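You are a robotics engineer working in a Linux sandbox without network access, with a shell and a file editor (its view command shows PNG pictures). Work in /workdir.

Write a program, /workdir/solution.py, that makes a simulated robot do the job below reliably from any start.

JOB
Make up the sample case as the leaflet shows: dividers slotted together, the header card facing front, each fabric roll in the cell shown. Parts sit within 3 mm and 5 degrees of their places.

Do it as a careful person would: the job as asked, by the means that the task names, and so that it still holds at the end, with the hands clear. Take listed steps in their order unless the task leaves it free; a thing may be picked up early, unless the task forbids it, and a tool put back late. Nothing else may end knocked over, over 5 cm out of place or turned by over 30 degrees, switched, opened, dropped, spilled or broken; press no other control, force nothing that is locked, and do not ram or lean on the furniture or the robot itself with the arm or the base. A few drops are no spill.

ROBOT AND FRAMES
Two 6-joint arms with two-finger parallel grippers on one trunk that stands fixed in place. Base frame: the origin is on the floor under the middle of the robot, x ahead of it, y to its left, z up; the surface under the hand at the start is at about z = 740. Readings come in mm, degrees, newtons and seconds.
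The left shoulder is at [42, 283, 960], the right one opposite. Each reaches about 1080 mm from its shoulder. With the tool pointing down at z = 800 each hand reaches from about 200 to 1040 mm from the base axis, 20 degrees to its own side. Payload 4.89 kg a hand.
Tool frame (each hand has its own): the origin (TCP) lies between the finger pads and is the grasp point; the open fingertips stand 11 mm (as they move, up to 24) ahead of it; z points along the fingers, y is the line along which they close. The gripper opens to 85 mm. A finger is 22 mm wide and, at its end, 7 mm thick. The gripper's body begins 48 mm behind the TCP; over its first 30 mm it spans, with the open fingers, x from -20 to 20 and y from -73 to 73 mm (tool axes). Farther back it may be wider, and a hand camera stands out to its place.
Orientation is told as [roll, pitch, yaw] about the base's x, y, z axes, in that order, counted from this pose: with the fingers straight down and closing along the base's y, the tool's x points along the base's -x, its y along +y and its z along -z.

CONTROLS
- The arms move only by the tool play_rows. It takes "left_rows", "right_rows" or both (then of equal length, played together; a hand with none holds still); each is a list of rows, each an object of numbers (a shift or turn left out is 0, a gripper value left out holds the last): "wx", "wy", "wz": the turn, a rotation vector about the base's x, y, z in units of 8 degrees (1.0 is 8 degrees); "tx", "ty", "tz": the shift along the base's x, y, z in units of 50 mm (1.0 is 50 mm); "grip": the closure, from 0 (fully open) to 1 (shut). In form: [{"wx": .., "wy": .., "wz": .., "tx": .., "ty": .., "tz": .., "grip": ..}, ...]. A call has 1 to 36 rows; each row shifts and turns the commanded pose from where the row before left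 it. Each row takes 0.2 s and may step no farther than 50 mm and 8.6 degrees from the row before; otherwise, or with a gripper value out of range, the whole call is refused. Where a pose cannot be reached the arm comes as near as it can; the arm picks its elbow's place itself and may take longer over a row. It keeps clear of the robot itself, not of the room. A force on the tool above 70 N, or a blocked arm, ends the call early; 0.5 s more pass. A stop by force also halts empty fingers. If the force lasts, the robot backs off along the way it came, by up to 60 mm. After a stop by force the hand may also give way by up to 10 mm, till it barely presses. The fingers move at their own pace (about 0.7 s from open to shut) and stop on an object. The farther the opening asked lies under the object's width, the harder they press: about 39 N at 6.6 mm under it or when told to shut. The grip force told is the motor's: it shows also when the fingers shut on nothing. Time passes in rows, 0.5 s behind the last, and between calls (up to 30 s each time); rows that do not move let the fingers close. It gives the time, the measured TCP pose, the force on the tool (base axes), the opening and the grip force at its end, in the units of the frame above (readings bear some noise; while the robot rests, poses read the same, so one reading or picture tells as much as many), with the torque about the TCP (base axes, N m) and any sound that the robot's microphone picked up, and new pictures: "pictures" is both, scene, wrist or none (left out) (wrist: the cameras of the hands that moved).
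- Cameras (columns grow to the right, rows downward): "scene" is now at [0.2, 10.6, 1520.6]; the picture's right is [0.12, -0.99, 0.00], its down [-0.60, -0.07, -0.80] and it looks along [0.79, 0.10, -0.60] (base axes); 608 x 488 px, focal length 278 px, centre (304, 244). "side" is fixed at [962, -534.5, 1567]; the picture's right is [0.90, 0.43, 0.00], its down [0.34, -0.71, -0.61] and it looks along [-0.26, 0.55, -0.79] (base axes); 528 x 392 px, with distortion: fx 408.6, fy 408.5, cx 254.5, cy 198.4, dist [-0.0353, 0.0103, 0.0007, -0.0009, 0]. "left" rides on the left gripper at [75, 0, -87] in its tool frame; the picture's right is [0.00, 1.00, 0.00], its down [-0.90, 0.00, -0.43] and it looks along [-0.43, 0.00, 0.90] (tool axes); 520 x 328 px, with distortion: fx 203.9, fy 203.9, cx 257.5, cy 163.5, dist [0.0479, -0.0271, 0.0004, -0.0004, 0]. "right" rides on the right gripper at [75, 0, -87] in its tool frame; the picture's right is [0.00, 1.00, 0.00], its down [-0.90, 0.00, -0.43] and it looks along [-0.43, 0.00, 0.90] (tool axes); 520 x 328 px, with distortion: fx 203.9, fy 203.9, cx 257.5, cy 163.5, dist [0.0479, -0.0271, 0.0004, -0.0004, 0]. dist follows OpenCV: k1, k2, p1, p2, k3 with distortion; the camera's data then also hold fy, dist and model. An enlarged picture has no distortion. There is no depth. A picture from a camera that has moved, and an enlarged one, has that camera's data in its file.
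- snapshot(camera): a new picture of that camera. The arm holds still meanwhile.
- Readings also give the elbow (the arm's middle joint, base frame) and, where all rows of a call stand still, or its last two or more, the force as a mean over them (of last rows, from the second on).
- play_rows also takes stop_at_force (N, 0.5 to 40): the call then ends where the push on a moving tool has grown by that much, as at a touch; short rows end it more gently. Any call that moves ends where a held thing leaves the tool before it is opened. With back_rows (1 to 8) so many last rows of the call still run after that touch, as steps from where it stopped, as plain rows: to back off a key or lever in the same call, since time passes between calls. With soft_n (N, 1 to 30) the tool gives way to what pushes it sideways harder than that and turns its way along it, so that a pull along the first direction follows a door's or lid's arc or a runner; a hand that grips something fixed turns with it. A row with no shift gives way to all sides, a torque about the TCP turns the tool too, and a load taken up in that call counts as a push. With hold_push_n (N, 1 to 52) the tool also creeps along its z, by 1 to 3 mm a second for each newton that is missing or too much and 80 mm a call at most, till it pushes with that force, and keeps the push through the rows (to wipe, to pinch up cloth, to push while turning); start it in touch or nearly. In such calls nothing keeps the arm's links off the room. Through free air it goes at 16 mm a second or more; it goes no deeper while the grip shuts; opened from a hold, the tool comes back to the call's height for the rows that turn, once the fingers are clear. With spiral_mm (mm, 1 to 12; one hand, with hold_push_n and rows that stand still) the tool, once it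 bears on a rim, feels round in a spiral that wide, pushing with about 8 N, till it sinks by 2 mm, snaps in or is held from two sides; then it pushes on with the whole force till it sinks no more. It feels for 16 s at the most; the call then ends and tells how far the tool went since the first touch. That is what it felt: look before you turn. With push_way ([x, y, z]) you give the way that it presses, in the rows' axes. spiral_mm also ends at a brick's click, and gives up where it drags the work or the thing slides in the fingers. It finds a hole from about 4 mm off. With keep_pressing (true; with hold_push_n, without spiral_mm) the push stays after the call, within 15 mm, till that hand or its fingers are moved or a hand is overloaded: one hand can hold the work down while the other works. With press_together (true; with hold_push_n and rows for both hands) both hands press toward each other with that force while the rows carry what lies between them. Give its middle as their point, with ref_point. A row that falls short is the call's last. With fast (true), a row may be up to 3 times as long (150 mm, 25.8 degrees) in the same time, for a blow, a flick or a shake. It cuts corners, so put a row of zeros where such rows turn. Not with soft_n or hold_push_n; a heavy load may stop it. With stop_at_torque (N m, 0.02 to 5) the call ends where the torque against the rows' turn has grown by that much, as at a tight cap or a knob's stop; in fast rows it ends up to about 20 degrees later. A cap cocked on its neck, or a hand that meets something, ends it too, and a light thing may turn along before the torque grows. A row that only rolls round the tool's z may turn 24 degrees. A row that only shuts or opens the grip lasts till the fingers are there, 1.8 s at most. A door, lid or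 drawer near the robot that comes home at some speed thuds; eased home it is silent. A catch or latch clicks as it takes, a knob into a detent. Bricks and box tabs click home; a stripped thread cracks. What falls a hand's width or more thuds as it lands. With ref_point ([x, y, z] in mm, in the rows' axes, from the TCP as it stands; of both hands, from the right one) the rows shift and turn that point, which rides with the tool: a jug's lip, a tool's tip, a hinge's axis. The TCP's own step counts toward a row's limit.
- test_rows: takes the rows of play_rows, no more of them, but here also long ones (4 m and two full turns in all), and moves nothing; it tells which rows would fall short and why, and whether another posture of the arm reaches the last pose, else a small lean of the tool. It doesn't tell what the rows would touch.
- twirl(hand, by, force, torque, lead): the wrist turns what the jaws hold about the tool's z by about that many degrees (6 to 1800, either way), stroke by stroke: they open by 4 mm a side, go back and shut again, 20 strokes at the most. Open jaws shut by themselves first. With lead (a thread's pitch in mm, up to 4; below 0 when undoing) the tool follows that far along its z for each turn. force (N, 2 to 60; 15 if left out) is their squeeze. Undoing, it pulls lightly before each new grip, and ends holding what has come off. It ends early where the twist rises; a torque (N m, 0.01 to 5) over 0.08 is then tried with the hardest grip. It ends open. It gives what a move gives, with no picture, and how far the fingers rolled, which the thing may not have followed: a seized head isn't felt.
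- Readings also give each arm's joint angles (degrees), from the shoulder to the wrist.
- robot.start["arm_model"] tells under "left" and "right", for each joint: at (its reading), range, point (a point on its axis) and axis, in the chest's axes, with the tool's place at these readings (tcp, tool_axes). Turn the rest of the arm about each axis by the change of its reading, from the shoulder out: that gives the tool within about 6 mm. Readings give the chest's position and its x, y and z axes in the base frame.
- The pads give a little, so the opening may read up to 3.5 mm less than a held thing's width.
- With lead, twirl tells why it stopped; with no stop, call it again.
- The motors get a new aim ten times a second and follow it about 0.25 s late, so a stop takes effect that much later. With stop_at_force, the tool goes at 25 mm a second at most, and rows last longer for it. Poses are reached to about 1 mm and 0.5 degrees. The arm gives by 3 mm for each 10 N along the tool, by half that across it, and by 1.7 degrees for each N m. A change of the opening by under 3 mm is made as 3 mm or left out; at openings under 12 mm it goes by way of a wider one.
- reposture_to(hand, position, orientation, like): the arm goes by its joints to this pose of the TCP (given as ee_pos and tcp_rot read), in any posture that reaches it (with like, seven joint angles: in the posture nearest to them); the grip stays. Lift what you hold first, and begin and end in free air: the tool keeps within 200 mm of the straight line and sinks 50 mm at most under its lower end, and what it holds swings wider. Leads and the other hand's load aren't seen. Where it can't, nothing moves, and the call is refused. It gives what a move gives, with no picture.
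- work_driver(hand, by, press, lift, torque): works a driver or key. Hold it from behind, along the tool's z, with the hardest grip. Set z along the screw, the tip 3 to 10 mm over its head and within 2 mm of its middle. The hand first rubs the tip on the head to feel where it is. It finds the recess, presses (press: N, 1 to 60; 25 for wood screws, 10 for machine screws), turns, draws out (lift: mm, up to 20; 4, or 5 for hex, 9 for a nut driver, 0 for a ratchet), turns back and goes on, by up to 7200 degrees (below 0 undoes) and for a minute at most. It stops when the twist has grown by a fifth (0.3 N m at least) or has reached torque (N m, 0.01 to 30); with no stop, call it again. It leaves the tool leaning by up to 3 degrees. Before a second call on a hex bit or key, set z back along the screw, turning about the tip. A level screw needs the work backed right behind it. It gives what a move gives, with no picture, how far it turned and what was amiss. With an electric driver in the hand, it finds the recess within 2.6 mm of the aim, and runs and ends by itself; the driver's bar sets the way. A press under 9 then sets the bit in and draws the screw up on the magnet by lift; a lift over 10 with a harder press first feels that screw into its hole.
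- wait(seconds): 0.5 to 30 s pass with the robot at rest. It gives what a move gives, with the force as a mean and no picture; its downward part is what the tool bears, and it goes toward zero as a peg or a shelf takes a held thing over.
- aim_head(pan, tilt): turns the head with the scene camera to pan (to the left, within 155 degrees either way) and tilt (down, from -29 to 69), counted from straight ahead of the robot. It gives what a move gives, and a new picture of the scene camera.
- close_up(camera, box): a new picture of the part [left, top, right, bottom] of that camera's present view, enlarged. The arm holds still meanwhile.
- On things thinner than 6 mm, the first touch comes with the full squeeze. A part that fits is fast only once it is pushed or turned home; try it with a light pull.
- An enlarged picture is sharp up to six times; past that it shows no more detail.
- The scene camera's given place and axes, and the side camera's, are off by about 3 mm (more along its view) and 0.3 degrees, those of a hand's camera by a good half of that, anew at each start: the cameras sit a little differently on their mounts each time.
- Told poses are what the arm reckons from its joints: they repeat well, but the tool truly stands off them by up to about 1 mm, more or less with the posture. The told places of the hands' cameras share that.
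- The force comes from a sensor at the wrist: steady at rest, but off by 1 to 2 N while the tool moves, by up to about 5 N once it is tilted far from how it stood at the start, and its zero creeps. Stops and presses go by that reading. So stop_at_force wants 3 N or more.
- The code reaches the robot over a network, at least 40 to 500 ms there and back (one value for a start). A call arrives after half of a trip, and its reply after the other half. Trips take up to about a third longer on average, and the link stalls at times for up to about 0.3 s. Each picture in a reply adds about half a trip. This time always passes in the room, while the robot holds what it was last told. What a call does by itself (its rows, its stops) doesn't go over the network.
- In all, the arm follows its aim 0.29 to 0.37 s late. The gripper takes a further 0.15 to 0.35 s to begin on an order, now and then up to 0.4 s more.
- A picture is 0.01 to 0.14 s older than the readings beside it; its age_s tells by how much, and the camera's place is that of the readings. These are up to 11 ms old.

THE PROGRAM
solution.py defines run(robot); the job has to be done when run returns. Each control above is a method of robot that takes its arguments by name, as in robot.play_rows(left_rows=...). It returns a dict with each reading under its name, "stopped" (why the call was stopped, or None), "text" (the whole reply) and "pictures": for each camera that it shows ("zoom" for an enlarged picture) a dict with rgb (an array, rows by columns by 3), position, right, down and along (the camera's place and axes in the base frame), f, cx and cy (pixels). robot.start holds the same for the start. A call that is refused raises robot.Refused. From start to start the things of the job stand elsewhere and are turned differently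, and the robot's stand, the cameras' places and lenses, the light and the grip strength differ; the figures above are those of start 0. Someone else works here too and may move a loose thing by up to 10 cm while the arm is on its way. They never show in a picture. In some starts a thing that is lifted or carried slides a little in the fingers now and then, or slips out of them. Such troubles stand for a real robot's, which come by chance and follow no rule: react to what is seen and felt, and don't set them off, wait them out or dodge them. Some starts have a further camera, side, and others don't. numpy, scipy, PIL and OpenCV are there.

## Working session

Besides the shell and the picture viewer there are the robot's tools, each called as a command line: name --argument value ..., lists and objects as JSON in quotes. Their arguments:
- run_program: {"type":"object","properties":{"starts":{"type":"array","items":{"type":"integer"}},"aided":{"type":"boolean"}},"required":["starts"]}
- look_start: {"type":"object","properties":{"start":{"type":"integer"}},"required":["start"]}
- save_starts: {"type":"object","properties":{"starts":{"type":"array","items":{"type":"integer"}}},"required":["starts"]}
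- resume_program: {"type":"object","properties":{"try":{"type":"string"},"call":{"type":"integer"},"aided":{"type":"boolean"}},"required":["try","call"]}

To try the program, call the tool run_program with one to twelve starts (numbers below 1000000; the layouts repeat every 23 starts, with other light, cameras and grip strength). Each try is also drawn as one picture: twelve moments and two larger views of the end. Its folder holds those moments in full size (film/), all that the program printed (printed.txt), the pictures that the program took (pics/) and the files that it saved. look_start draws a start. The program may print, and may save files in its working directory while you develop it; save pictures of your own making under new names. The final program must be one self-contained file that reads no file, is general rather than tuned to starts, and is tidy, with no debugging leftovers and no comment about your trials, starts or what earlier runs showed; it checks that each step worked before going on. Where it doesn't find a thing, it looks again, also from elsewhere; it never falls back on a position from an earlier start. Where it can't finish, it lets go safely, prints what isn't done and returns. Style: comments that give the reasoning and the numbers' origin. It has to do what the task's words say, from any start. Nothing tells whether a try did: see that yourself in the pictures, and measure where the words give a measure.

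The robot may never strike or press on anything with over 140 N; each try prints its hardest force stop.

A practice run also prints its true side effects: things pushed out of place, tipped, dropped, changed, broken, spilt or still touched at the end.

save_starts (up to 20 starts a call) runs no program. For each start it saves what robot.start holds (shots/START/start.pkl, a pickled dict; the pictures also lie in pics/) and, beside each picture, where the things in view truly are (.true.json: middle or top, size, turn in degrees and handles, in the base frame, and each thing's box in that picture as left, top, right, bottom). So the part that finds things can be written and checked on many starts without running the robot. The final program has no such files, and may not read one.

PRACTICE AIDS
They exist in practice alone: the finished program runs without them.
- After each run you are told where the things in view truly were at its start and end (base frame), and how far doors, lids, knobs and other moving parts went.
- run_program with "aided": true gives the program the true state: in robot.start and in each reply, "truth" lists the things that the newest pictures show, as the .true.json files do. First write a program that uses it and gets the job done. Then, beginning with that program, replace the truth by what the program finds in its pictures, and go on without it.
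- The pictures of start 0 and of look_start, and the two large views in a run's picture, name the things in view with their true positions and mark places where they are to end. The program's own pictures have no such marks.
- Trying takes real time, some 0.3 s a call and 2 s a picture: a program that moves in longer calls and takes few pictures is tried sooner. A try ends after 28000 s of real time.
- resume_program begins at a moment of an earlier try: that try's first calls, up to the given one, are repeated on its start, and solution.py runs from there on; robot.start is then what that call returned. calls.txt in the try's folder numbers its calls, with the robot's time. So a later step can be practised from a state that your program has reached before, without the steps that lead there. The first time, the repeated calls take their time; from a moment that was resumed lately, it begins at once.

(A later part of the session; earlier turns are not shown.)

View /workdir/v/a.png

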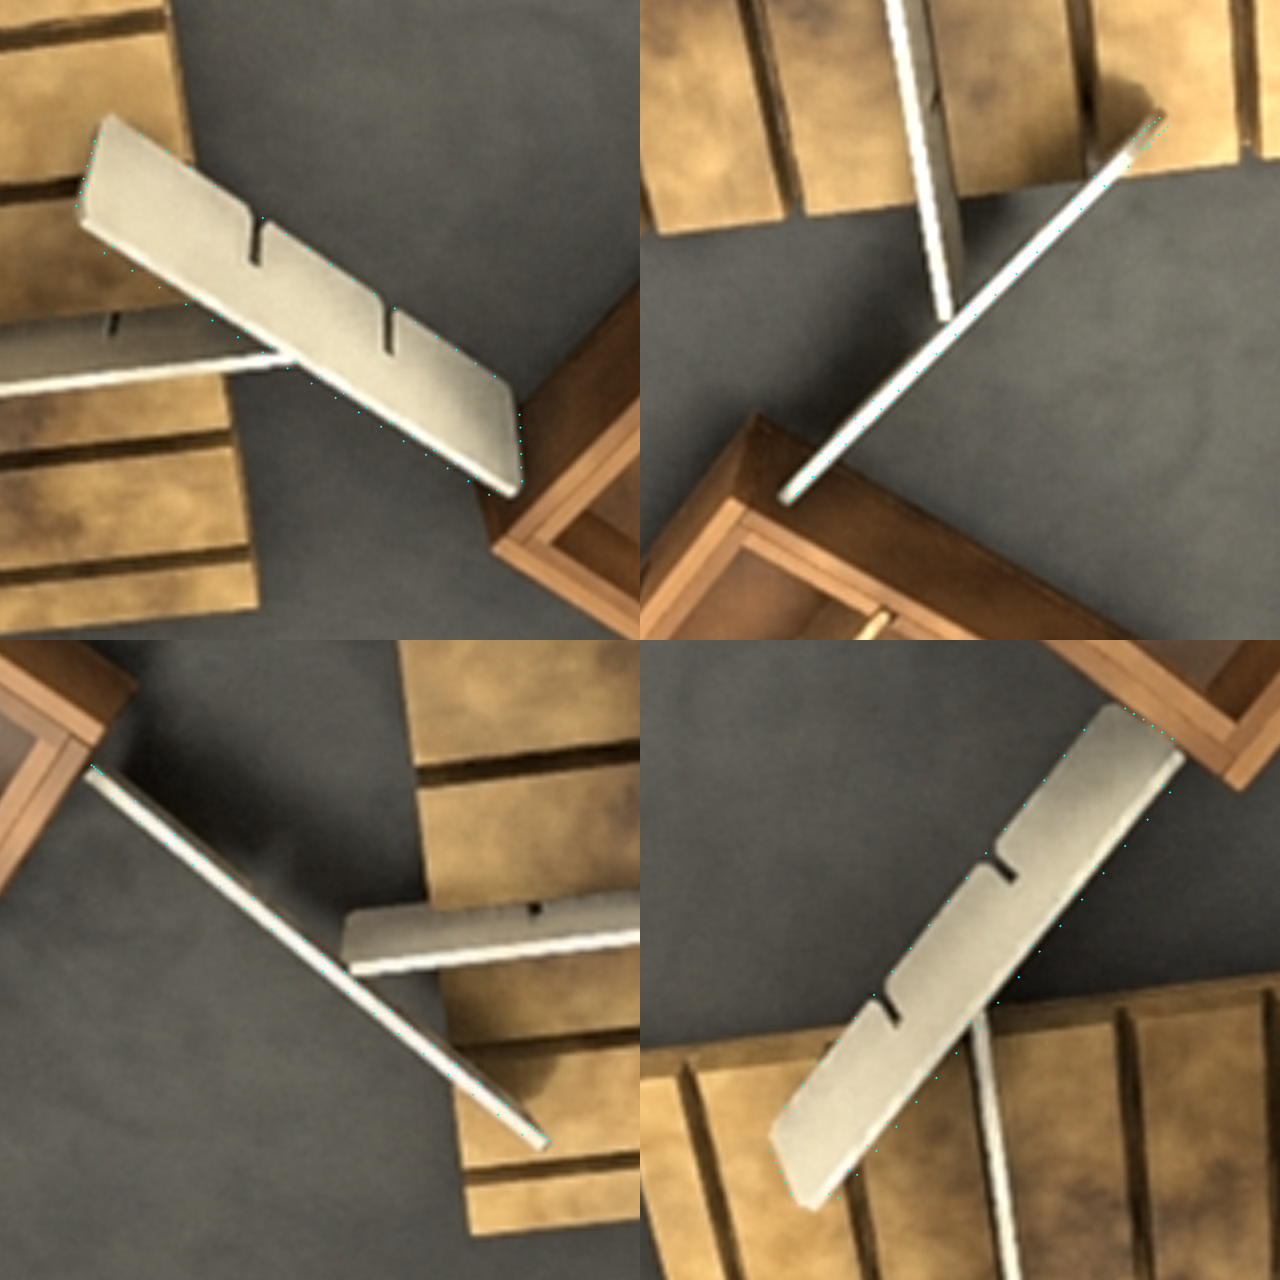

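```bash
cd /workdir && ls && wc -l src/* && cat build.sh
```

```text
base0.py
build.sh
cat.py
dv.py
ed.py
lib.py
mont.py
pics
runs
shots
show_truth.py
solution.py
src
src_v1
start0
t_106.py
t_b88.py
t_block.py
t_bset.py
t_bset2.py
t_cal.py
t_case.py
t_col.py
t_col2.py
t_col3.py
t_fall.py
t_leaf.py
t_leaf0.py
t_leaf1.py
t_plan.py
t_plate.py
t_r4.py
t_rack.py
t_rack2.py
t_s90.py
t_swell.py
t_true.py
t_x.py
tools.py
v
x_card.py
x_check.py
x_dbg.py
x_drop.py
x_exp.py
x_parts.py
x_pdrop.py
x_pshots.py
x_sab.py
   180 src/10_head.py
   255 src/20_view.py
    74 src/30_case.py
    93 src/35_block.py
   161 src/40_rolls.py
    56 src/45_leaflet.py
   143 src/47_plates.py
   201 src/50_arm.py
   181 src/60_plan.py
   778 src/70_job.py
  2122 total
#!/bin/bash
cd /workdir; cat src/[0-9]*.py > lib.py; cp lib.py solution.py
for f in "$@"; do cat $f >> solution.py; done
python3 -c "import ast;ast.parse(open('solution.py').read())"
```

```bash
cd /workdir && cat src/10_head.py src/20_view.py
```

```text
"""Make up the sample case as its leaflet shows.

The leaflet's order is kept: the two long dividers, then the header card and the
two cross dividers, then the nine fabric rolls.  The left hand first draws the
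case round and into the reach of both arms and then does the flat parts; the
right hand does the rolls.  Everything is found afresh in pictures, by fitting
the edges of its known shape, right before it is touched, and looked at again
afterwards.  Lengths are in mm, angles in degrees, forces in N.
"""
import functools
import itertools

import cv2
import numpy as np
from scipy import ndimage
from scipy.optimize import least_squares, linear_sum_assignment
from scipy.spatial.transform import Rotation

UP = np.array([0.0, 0.0, 1.0])
TABLE = 740.0                      # the top's height, as the task gives it

# The case, measured in enlarged pictures.  Its own x runs from the name plate
# (front) to the card's slot (back), its y to the left; z is the base frame's.
FLOOR, RIM, LIP = TABLE + 7.0, TABLE + 47.5, TABLE + 59.0
CASE_X, CASE_Y = 85.0, 86.0        # half the outer length and width
INNER_FRONT, INNER_BACK, INNER_Y = -74.0, 64.0, 75.0
SLOT_FRONT, CARD_X, SLOT_BACK, SLOT_Y = 75.0, 77.0, 79.0, 61.0
LONG_X = (18.5, -28.5)             # the grooves of the long dividers
CROSS_Y = (25.5, -25.5)            # and of the cross dividers
MOUTH, GROOVE_DEPTH = 6.4, 5.0     # a groove flares to this width at the rim
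CELL_X, CELL_Y = (42.0, -5.0, -52.0), (51.0, 0.0, -51.0)

# The slotted block that the flat parts come in.  Its own x runs across the
# slots toward the card, whose print faces the dividers.
BLOCK_X, BLOCK_Y, BLOCK_TOP, SLOT_FLOOR = 100.0, 50.0, TABLE + 20.0, TABLE + 8.0
THICK = 3.0                        # every flat part
SIZE = {'long': (159.0, 40.0), 'cross': (147.0, 40.0), 'card': (120.0, 125.0)}
PART_NAMES = {'long': 'a long divider', 'cross': 'a cross divider', 'card': 'the header card'}
RACKED = (('long', -80.0), ('long', -40.0), ('cross', 0.0), ('cross', 40.0), ('card', 80.0))
CARD_LEAN = -6.0                   # the card's top hangs over by its play in the slot

ROLL_R, ROLL_H = 20.0, 70.0
BAND, BAND_R = (26.6, 43.4), 20.5  # the paper band's edges, from a roll's end, and its radius

# The leaflet is an A3 sheet on a leaning stand.  DISCS are the middles of the
# nine discs of its plan "from above", row by row from the card's end.
SHEET, SHEET_LEAN, DISC_R = (420.0, 297.0), 30.0, 12.0
DISCS = np.array([(135.0 + 31.0 * j, 62.0 + 28.7 * i) for i in (1, 0, -1) for j in (-1, 0, 1)])


class Trouble(Exception):
    """A step did not work out."""


# ---------------------------------------------------------------- geometry

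def turn(axis, degrees):
    c, s = np.cos(np.radians(degrees)), np.sin(np.radians(degrees))
    return np.array({'x': [[1, 0, 0], [0, c, -s], [0, s, c]], 'y': [[c, 0, s], [0, 1, 0], [-s, 0, c]],
                     'z': [[c, -s, 0], [s, c, 0], [0, 0, 1]]}[axis])


def wrap(degrees, period=360.0):
    return (degrees + period / 2) % period - period / 2


def unit(v):
    return v / np.maximum(np.linalg.norm(v, axis=-1, keepdims=True), 1e-9)


def heading(v):
    return float(np.degrees(np.arctan2(v[1], v[0])))


def way(degrees):
    return turn('z', degrees)[:, 0]


def origin_of(pose):
    """A thing on the table has the pose (x, y, yaw).  A fourth number, if
    given, is how much higher than expected a camera sees it."""
    return np.array([pose[0], pose[1], pose[3] if len(pose) > 3 else 0.0])


def placed(pose, points):
    """A thing's own points, in the base frame."""
    return np.asarray(points, float) @ turn('z', pose[2]).T + origin_of(pose)


def within(pose, points):
    """The inverse of placed."""
    return (np.asarray(points, float) - origin_of(pose)) @ turn('z', pose[2])


class Box:
    """An oriented box, for lines of sight and for clearances."""

    def __init__(self, low, high, origin=(0.0, 0.0, 0.0), axes=np.eye(3)):
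        low, high = np.minimum(low, high).astype(float), np.maximum(low, high).astype(float)
        self.axes, self.half = axes, (high - low) / 2
        self.middle = np.asarray(origin, float) + axes @ ((high + low) / 2)

    @classmethod
    def at(cls, pose, low, high):
        return cls(low, high, origin_of(pose), turn('z', pose[2]))

    def distance(self, points):
        d = np.abs((points - self.middle) @ self.axes) - self.half
        return np.linalg.norm(np.maximum(d, 0), axis=-1) + np.minimum(d.max(-1), 0)

    def hides(self, eye, points, margin):
        start = (eye - self.middle) @ self.axes
        ray = (points - eye) @ self.axes + 1e-9
        a, b = (-self.half - margin - start) / ray, (self.half + margin - start) / ray
        enter, leave = np.minimum(a, b).max(-1), np.maximum(a, b).min(-1)
        return (enter < leave) & (enter < 1) & (leave > 0)

    def skin(self, step):
        ticks = [np.linspace(-h, h, int(2 * h / step) + 2) for h in self.half]
        p = np.stack(np.meshgrid(*ticks), -1).reshape(-1, 3)
        return p[(np.abs(p) > self.half - 1e-6).any(1)] @ self.axes.T + self.middle


class Roll:
    """A fabric roll, for lines of sight and for clearances."""

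    def __init__(self, middle, axis=UP):
        self.middle, self.axis = np.asarray(middle, float), axis
        self.top = self.middle + ROLL_H / 2 * axis
        self.tilt = float(np.degrees(np.arccos(np.clip(axis[2], -1, 1))))

    @classmethod
    def standing(cls, xy, foot=TABLE):
        return cls((xy[0], xy[1], foot + ROLL_H / 2))

    def split(self, vectors):
        along = vectors @ self.axis
        return along, vectors - np.multiply.outer(along, self.axis)

    def distance(self, points):
        along, across = self.split(points - self.middle)
        d = np.stack([np.linalg.norm(across, axis=-1) - ROLL_R, np.abs(along) - ROLL_H / 2], -1)
        return np.linalg.norm(np.maximum(d, 0), axis=-1) + np.minimum(d.max(-1), 0)

    def hides(self, eye, points, margin):
        (start, start_across), (ray, ray_across) = self.split(eye - self.middle), self.split(points - eye)
        a, b = (-ROLL_H / 2 - margin - start) / (ray + 1e-9), (ROLL_H / 2 + margin - start) / (ray + 1e-9)
        enter, leave = np.maximum(np.minimum(a, b), 0), np.minimum(np.maximum(a, b), 1)
        t = np.clip(-ray_across @ start_across / ((ray_across ** 2).sum(-1) + 1e-9), enter, leave)
        return (enter < leave) & (np.linalg.norm(start_across + t[..., None] * ray_across, axis=-1) < ROLL_R + margin)

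    def skin(self, step):
        across = np.linalg.svd(self.axis[None])[2][1:]
        angles = np.arange(0.0, 2 * np.pi, step / ROLL_R)
        ring = ROLL_R * np.column_stack([np.cos(angles), np.sin(angles)]) @ across
        heights = np.linspace(-ROLL_H / 2, ROLL_H / 2, int(ROLL_H / step) + 2)
        return (self.middle + ring + heights[:, None, None] * self.axis).reshape(-1, 3)


def fingertip(gap):
    """How far the tips stand ahead of the TCP: they swing on 57.5 mm links,
    from 11 mm when open to 24 mm when shut."""
    return float(np.sqrt(57.5 ** 2 - (gap / 2 - 5.5) ** 2) - 33.0)


def hand_boxes(gap, origin=(0.0, 0.0, 0.0), axes=np.eye(3)):
    """The gripper's outline, measured in one hand's pictures of the other."""
    y, tip, elbow = gap / 2, fingertip(gap), 62.0 + 0.13 * gap
    finger = [((-11, y, tip - 38), (11, y + 7, tip)),                       # pad
              ((-7, y + 7, tip - 40), (7, y + 12.5, tip - 6)),              # its backing
              ((-14, y, tip - 58), (14, y + 29, tip - 39)),                 # knuckle
              ((-18, min(y, 12), -85), (18, y + 14, tip - 56)),             # inner link
              ((-10, y + 14, tip - 72), (10, (y + 29 + elbow) / 2, tip - 58)),
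              ((-10, y + 14, -95), (10, elbow, tip - 72))]                  # outer link
    parts = finger + [((a[0], -a[1], a[2]), (b[0], -b[1], b[2])) for a, b in finger]
    parts += [((-20, -42, -95), (20, 42, -48)), ((-38, -38, -240), (38, 38, -92)),
              ((-58, -20, -122), (-35, 20, -80)), ((38, -10, -126), (70, 10, -100)),
              ((68, -14, -116), (97, 14, -80))]                             # camera
    return [Box(a, b, origin, axes) for a, b in parts]


# ---------------------------------------------------------------- pictures

GREY = 90.0                        # the mat's level in a picture of middling brightness


def tint_distance(a, b):
    """How unlike two colours are, however brightly each is lit."""
    ratios = np.log(a + 12.0) - np.log(b + 12.0)
    return np.linalg.norm(ratios - ratios.mean(-1, keepdims=True), axis=-1)


class View:
    """A picture with its camera.  `mount` corrects the camera's told place
    (three shifts in mm, three turns in degrees, along its own axes), and
    `blockers` are things that are known to stand in the line of sight."""

    def __init__(self, picture, mount=np.zeros(6), blockers=(), mat=None):
        self.rgb = np.asarray(picture['rgb'], np.float32)
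        self.height, self.width = self.rgb.shape[:2]
        self.told_eye = np.array(picture['position'], float)
        self.told_axes = np.array([picture[k] for k in ('right', 'down', 'along')], float)
        self.f = np.array([picture['f'], picture.get('fy', picture['f'])], float)
        self.centre = np.array([picture['cx'], picture['cy']], float) - 0.5
        self.dist = picture.get('dist')
        self.blockers, self.mat = list(blockers), mat
        self.remount(mount)

    def remount(self, mount):
        self.eye = self.told_eye + mount[:3] @ self.told_axes
        self.axes = Rotation.from_rotvec(mount[3:], degrees=True).as_matrix() @ self.told_axes

    def project(self, points):
        d = (np.asarray(points, float) - self.eye) @ self.axes.T
        xy = d[..., :2] / np.maximum(d[..., 2:], 1.0)
        if self.dist is not None:
            k1, k2, p1, p2, k3 = self.dist
            x, y = xy[..., 0], xy[..., 1]
            r2 = np.minimum(x * x + y * y, 2.5)     # the lens model ends at the picture's corner
            g = 1 + r2 * (k1 + r2 * (k2 + r2 * k3))
            xy = np.stack([x * g + 2 * p1 * x * y + p2 * (r2 + 2 * x * x),
                           y * g + p1 * (r2 + 2 * y * y) + 2 * p2 * x * y], -1)
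        return xy * self.f + self.centre

    def mm_per_pixel(self, points):
        return (np.asarray(points, float) - self.eye) @ self.axes[2] / self.f[0]

    def shows(self, points, border=2.0, margin=2.0):
        points = np.asarray(points, float)
        flat = points.reshape(-1, 3)
        px = self.project(flat)
        seen = (px > border).all(1) & (px < [self.width - 1 - border, self.height - 1 - border]).all(1)
        for thing in self.blockers:
            seen[seen] = ~thing.hides(self.eye, flat[seen], margin)
        return seen.reshape(points.shape[:-1])

    def pixels(self, px, image=None):
        image = self.rgb if image is None else image
        grid = np.clip(px, -9, 9999).reshape(len(px), -1, 2).astype(np.float32)
        values = cv2.remap(image, grid, None, cv2.INTER_LINEAR, borderMode=cv2.BORDER_REPLICATE)
        return values.reshape(px.shape[:-1] + image.shape[2:])

    def colours(self, points):
        return self.pixels(self.project(points))

    def mat_colour(self):
        """The commonest colour on the table is the grey mat's: it shows the
        camera's colour cast and brightness."""
        image, seen = Plan((800.0, 0.0), 350.0, 5.0).draw(self, TABLE)
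        pixels = image[seen & (tint_distance(image, np.zeros(3)) < 0.22)]
        return np.median(pixels, 0) if len(pixels) > 30 else np.full(3, GREY)

    def balanced(self, rgb):
        """Colours as a camera would show them that sees the mat as GREY."""
        self.mat = self.mat_colour() if self.mat is None else self.mat
        return rgb / self.mat * GREY

    def silhouette(self, things):
        mask = np.zeros((self.height, self.width), np.uint8)
        for thing in things:
            corners = np.round(16 * self.project(thing.skin(12.0)).clip(-3000, 3000)).astype(np.int32)
            cv2.fillConvexPoly(mask, cv2.convexHull(corners), 1, shift=4)
        return mask > 0


class Plan:
    """A square of the table's plan, onto which pictures are redrawn at a given
    height: what lies at that height then shows in its true shape and place."""

    def __init__(self, middle, half, step):
        self.step = step
        ticks = np.arange(-half, half + step / 2, step)
        self.xy = np.stack(np.meshgrid(middle[0] + ticks, middle[1] + ticks), -1)

    def at(self, z):
        return np.dstack([self.xy, np.full(self.xy.shape[:2], z)])

    def draw(self, view, z):
        points = self.at(z)
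        coarser = self.step / max(float(view.mm_per_pixel(points[len(points) // 2, len(points) // 2])), 0.05)
        image = cv2.GaussianBlur(view.rgb, (0, 0), float(np.clip(0.4 * coarser, 0.3, 4.0)))
        return view.pixels(view.project(points), image), view.shows(points)

    def slopes(self, view, z):
        """The direction in which the red channel rises (wood and card are
        brighter in it than the mat), with strong edges counting no more than
        fair ones."""
        image, seen = self.draw(view, z)
        red = np.log(image[..., 0] + 20)
        g = np.dstack([cv2.Sobel(red, cv2.CV_32F, 1, 0), cv2.Sobel(red, cv2.CV_32F, 0, 1)]) / 8
        g /= np.sqrt((g ** 2).sum(-1, keepdims=True) + 0.05 ** 2)
        return g * seen[..., None]

    def peaks(self, score, count, apart):
        """Row and column of the best local maxima, the best first."""
        tops = np.argwhere(score == ndimage.maximum_filter(score, int(apart / self.step) | 1))
        return tops[np.argsort(-score[tops[:, 0], tops[:, 1]])[:count]]


def stamp(offsets, values):
    """A correlation kernel that holds `values` at these offsets (in pixels)."""
    n = int(np.abs(offsets).max()) + 2
    kernel = np.zeros((2 * n + 1, 2 * n + 1), np.float32)
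    low = np.floor(offsets + n).astype(int)
    for corner in ((0, 0), (0, 1), (1, 0), (1, 1)):
        share = np.prod(1 - np.abs(offsets + n - low - corner), axis=1)
        np.add.at(kernel, (low[:, 1] + corner[1], low[:, 0] + corner[0]), share * values)
    return kernel


def correlate(image, kernel):
    return cv2.filter2D(np.ascontiguousarray(image, np.float32), -1, kernel, borderType=cv2.BORDER_CONSTANT)


class Edges:
    """Short pieces of a thing's edges: each has a point, the edge's direction
    and the direction across it toward the brighter (or the thing's own) side."""

    def __init__(self, points=np.zeros((0, 3)), along=np.zeros((0, 3)), inward=np.zeros((0, 3))):
        self.points, self.along, self.inward = points, along, inward

    @classmethod
    def line(cls, a, b, inward, step=4.0):
        a, b = np.array(a, float), np.array(b, float)
        n = max(1, int(round(np.linalg.norm(b - a) / step)))
        points = a + (np.arange(n)[:, None] + 0.5) / n * (b - a)
        return cls(points, np.tile(unit(b - a), (n, 1)), np.tile(np.array(inward, float), (n, 1)))

    def __add__(self, other):
        return Edges(*[np.vstack(pair) for pair in zip(self.arrays(), other.arrays())])

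    def __getitem__(self, which):
        return Edges(*[a[which] for a in self.arrays()])

    def __len__(self):
        return len(self.points)

    def arrays(self):
        return self.points, self.along, self.inward

    def moved(self, origin, axes):
        return Edges(self.points @ axes.T + origin, self.along @ axes.T, self.inward @ axes.T)

    def at(self, pose):
        return self.moved(origin_of(pose), turn('z', pose[2]))


def search(view, edges, middle, half, yaws, step=2.0, count=4):
    """The likeliest poses, within `half` of `middle`, of a thing on the table
    whose upper faces have these level edges."""
    size = np.linalg.norm(edges.points[:, :2], axis=1).max()
    plan = Plan(middle, half + size, step)
    levels = np.unique(edges.points[:, 2])
    slopes = [plan.slopes(view, z) for z in levels]
    scores = []
    for yaw in yaws:
        turned, score = edges.at((0.0, 0.0, yaw)), 0.0
        for z, g in zip(levels, slopes):
            part = turned[edges.points[:, 2] == z]
            for k in (0, 1):
                score = score + correlate(g[..., k], stamp(part.points[:, :2] / step, part.inward[:, k]))
        scores.append(score / len(edges))
    best, which = np.max(scores, 0), np.argmax(scores, 0)
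    best[np.abs(plan.xy - middle[:2]).max(-1) > half] = -1
    return [np.append(plan.xy[i, j], yaws[which[i, j]]) for i, j in plan.peaks(best, count, 16.0)]


def rising_red(profiles):
    """How clearly each profile steps up in red toward its inward end."""
    red = profiles[..., 0]
    return np.gradient(red, axis=1) / (red.max(1, keepdims=True) + 20)


def trace(view, edges, reach, response=rising_red, width=1.5, floor=0.01):
    """Look across each edge piece, up to `reach` mm either way, for the real
    edge.  Gives the pixels found, the normals there, which pieces were in view
    and which of them showed an edge."""
    px = view.project(edges.points)
    tangent = view.project(edges.points + 0.5 * width * edges.along) - px
    normal = unit(tangent) @ np.array([[0.0, 1.0], [-1.0, 0.0]])
    normal *= np.where(((view.project(edges.points + 0.5 * edges.inward) - px) * normal).sum(1) < 0, -1, 1)[:, None]
    span = np.maximum(reach / np.maximum(view.mm_per_pixel(edges.points), 0.02), 1.5)
    n = int(np.ceil(np.percentile(span, 90))) + 3
    t = np.arange(-n, n + 0.25, 0.5)
    grid = (px[:, None, None] + t[None, :, None, None] * normal[:, None, None]
            + np.linspace(-2, 2, 5)[None, None, :, None] * tangent[:, None, None])
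    profiles = ndimage.gaussian_filter1d(view.pixels(grid).mean(2), 1.6, axis=1, mode='nearest')
    r = 2 * response(profiles)
    crest = np.zeros(r.shape, bool)
    crest[:, 1:-1] = (r[:, 1:-1] >= r[:, :-2]) & (r[:, 1:-1] > r[:, 2:])
    near = 1 - 0.5 * (t / span[:, None]) ** 2       # of two like edges, the nearer one
    k = np.clip(np.argmax(np.where(crest & (np.abs(t) <= span[:, None]), r * near, -1), 1), 1, len(t) - 2)
    i = np.arange(len(k))
    a, b, c = r[i, k - 1], r[i, k], r[i, k + 1]
    offset = t[k] + 0.25 * (a - c) / np.minimum(a - 2 * b + c, -1e-9)
    seen = view.shows(edges.points, border=4.0)
    found = seen & crest[i, k] & (np.abs(t[k]) <= span) & (b > floor)
    return px + np.where(found, offset, 0.0)[:, None] * normal, normal, seen, found


class Fit:
    """Moves a model's parameters until its edges lie on those of the picture.
    `spread` is how far each may stray from its guess where the picture does not
    tell.  `support` is the share of the edges in view that were then found in
    their place, and `error` is each parameter's standard error.  A blurred camera
    makes bright faces swell, so that is fitted too, in pixels.  With a list of
    views, the model gives a list of edges."""

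    def __init__(self, view, model, guess, spread, reaches=(4.0, 2.5, 1.5), response=rising_red):
        guess, spread = np.append(guess, 0.0), np.append(spread, 0.5 if response is rising_red else 0.001)
        best = guess

        def shown(x):
            return zip(view, model(x[:-1])) if isinstance(view, list) else [(view, model(x[:-1]))]

        for reach in reaches:
            traces = [(*trace(v, edges, reach, response), v.mm_per_pixel(edges.points)) for v, edges in shown(best)]
            px, normal, seen, found, mm = map(np.concatenate, zip(*traces))
            weight = found * mm / np.maximum(0.1 * reach, 0.4 * mm)

            def misses(x):
                drawn = np.vstack([v.project(edges.points) for v, edges in shown(x)])
                return (((drawn - px) * normal).sum(1) - x[-1]) * weight

            def cost(x):
                m = misses(x)
                return np.append(np.sign(m) * np.sqrt(np.log1p(m * m)), (x - guess) / spread)

            best = least_squares(cost, best, method='lm', x_scale=spread, max_nfev=150).x
        self.value, self.pixels, self.normals = best[:-1], px + best[-1] * normal, normal
        self.swell = best[-1]
        self.seen, self.good = seen, found & (np.abs(misses(best)) < 2.5)
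        self.support = self.good.sum() / max(seen.sum(), 1)
        slope = np.array([(misses(best + 0.01 * d) - misses(best))[self.good] / 0.01 for d in np.eye(len(best))])
        self.error = np.sqrt(np.diag(np.linalg.inv(slope @ slope.T + np.diag(spread ** -2.0))))[:-1]
```

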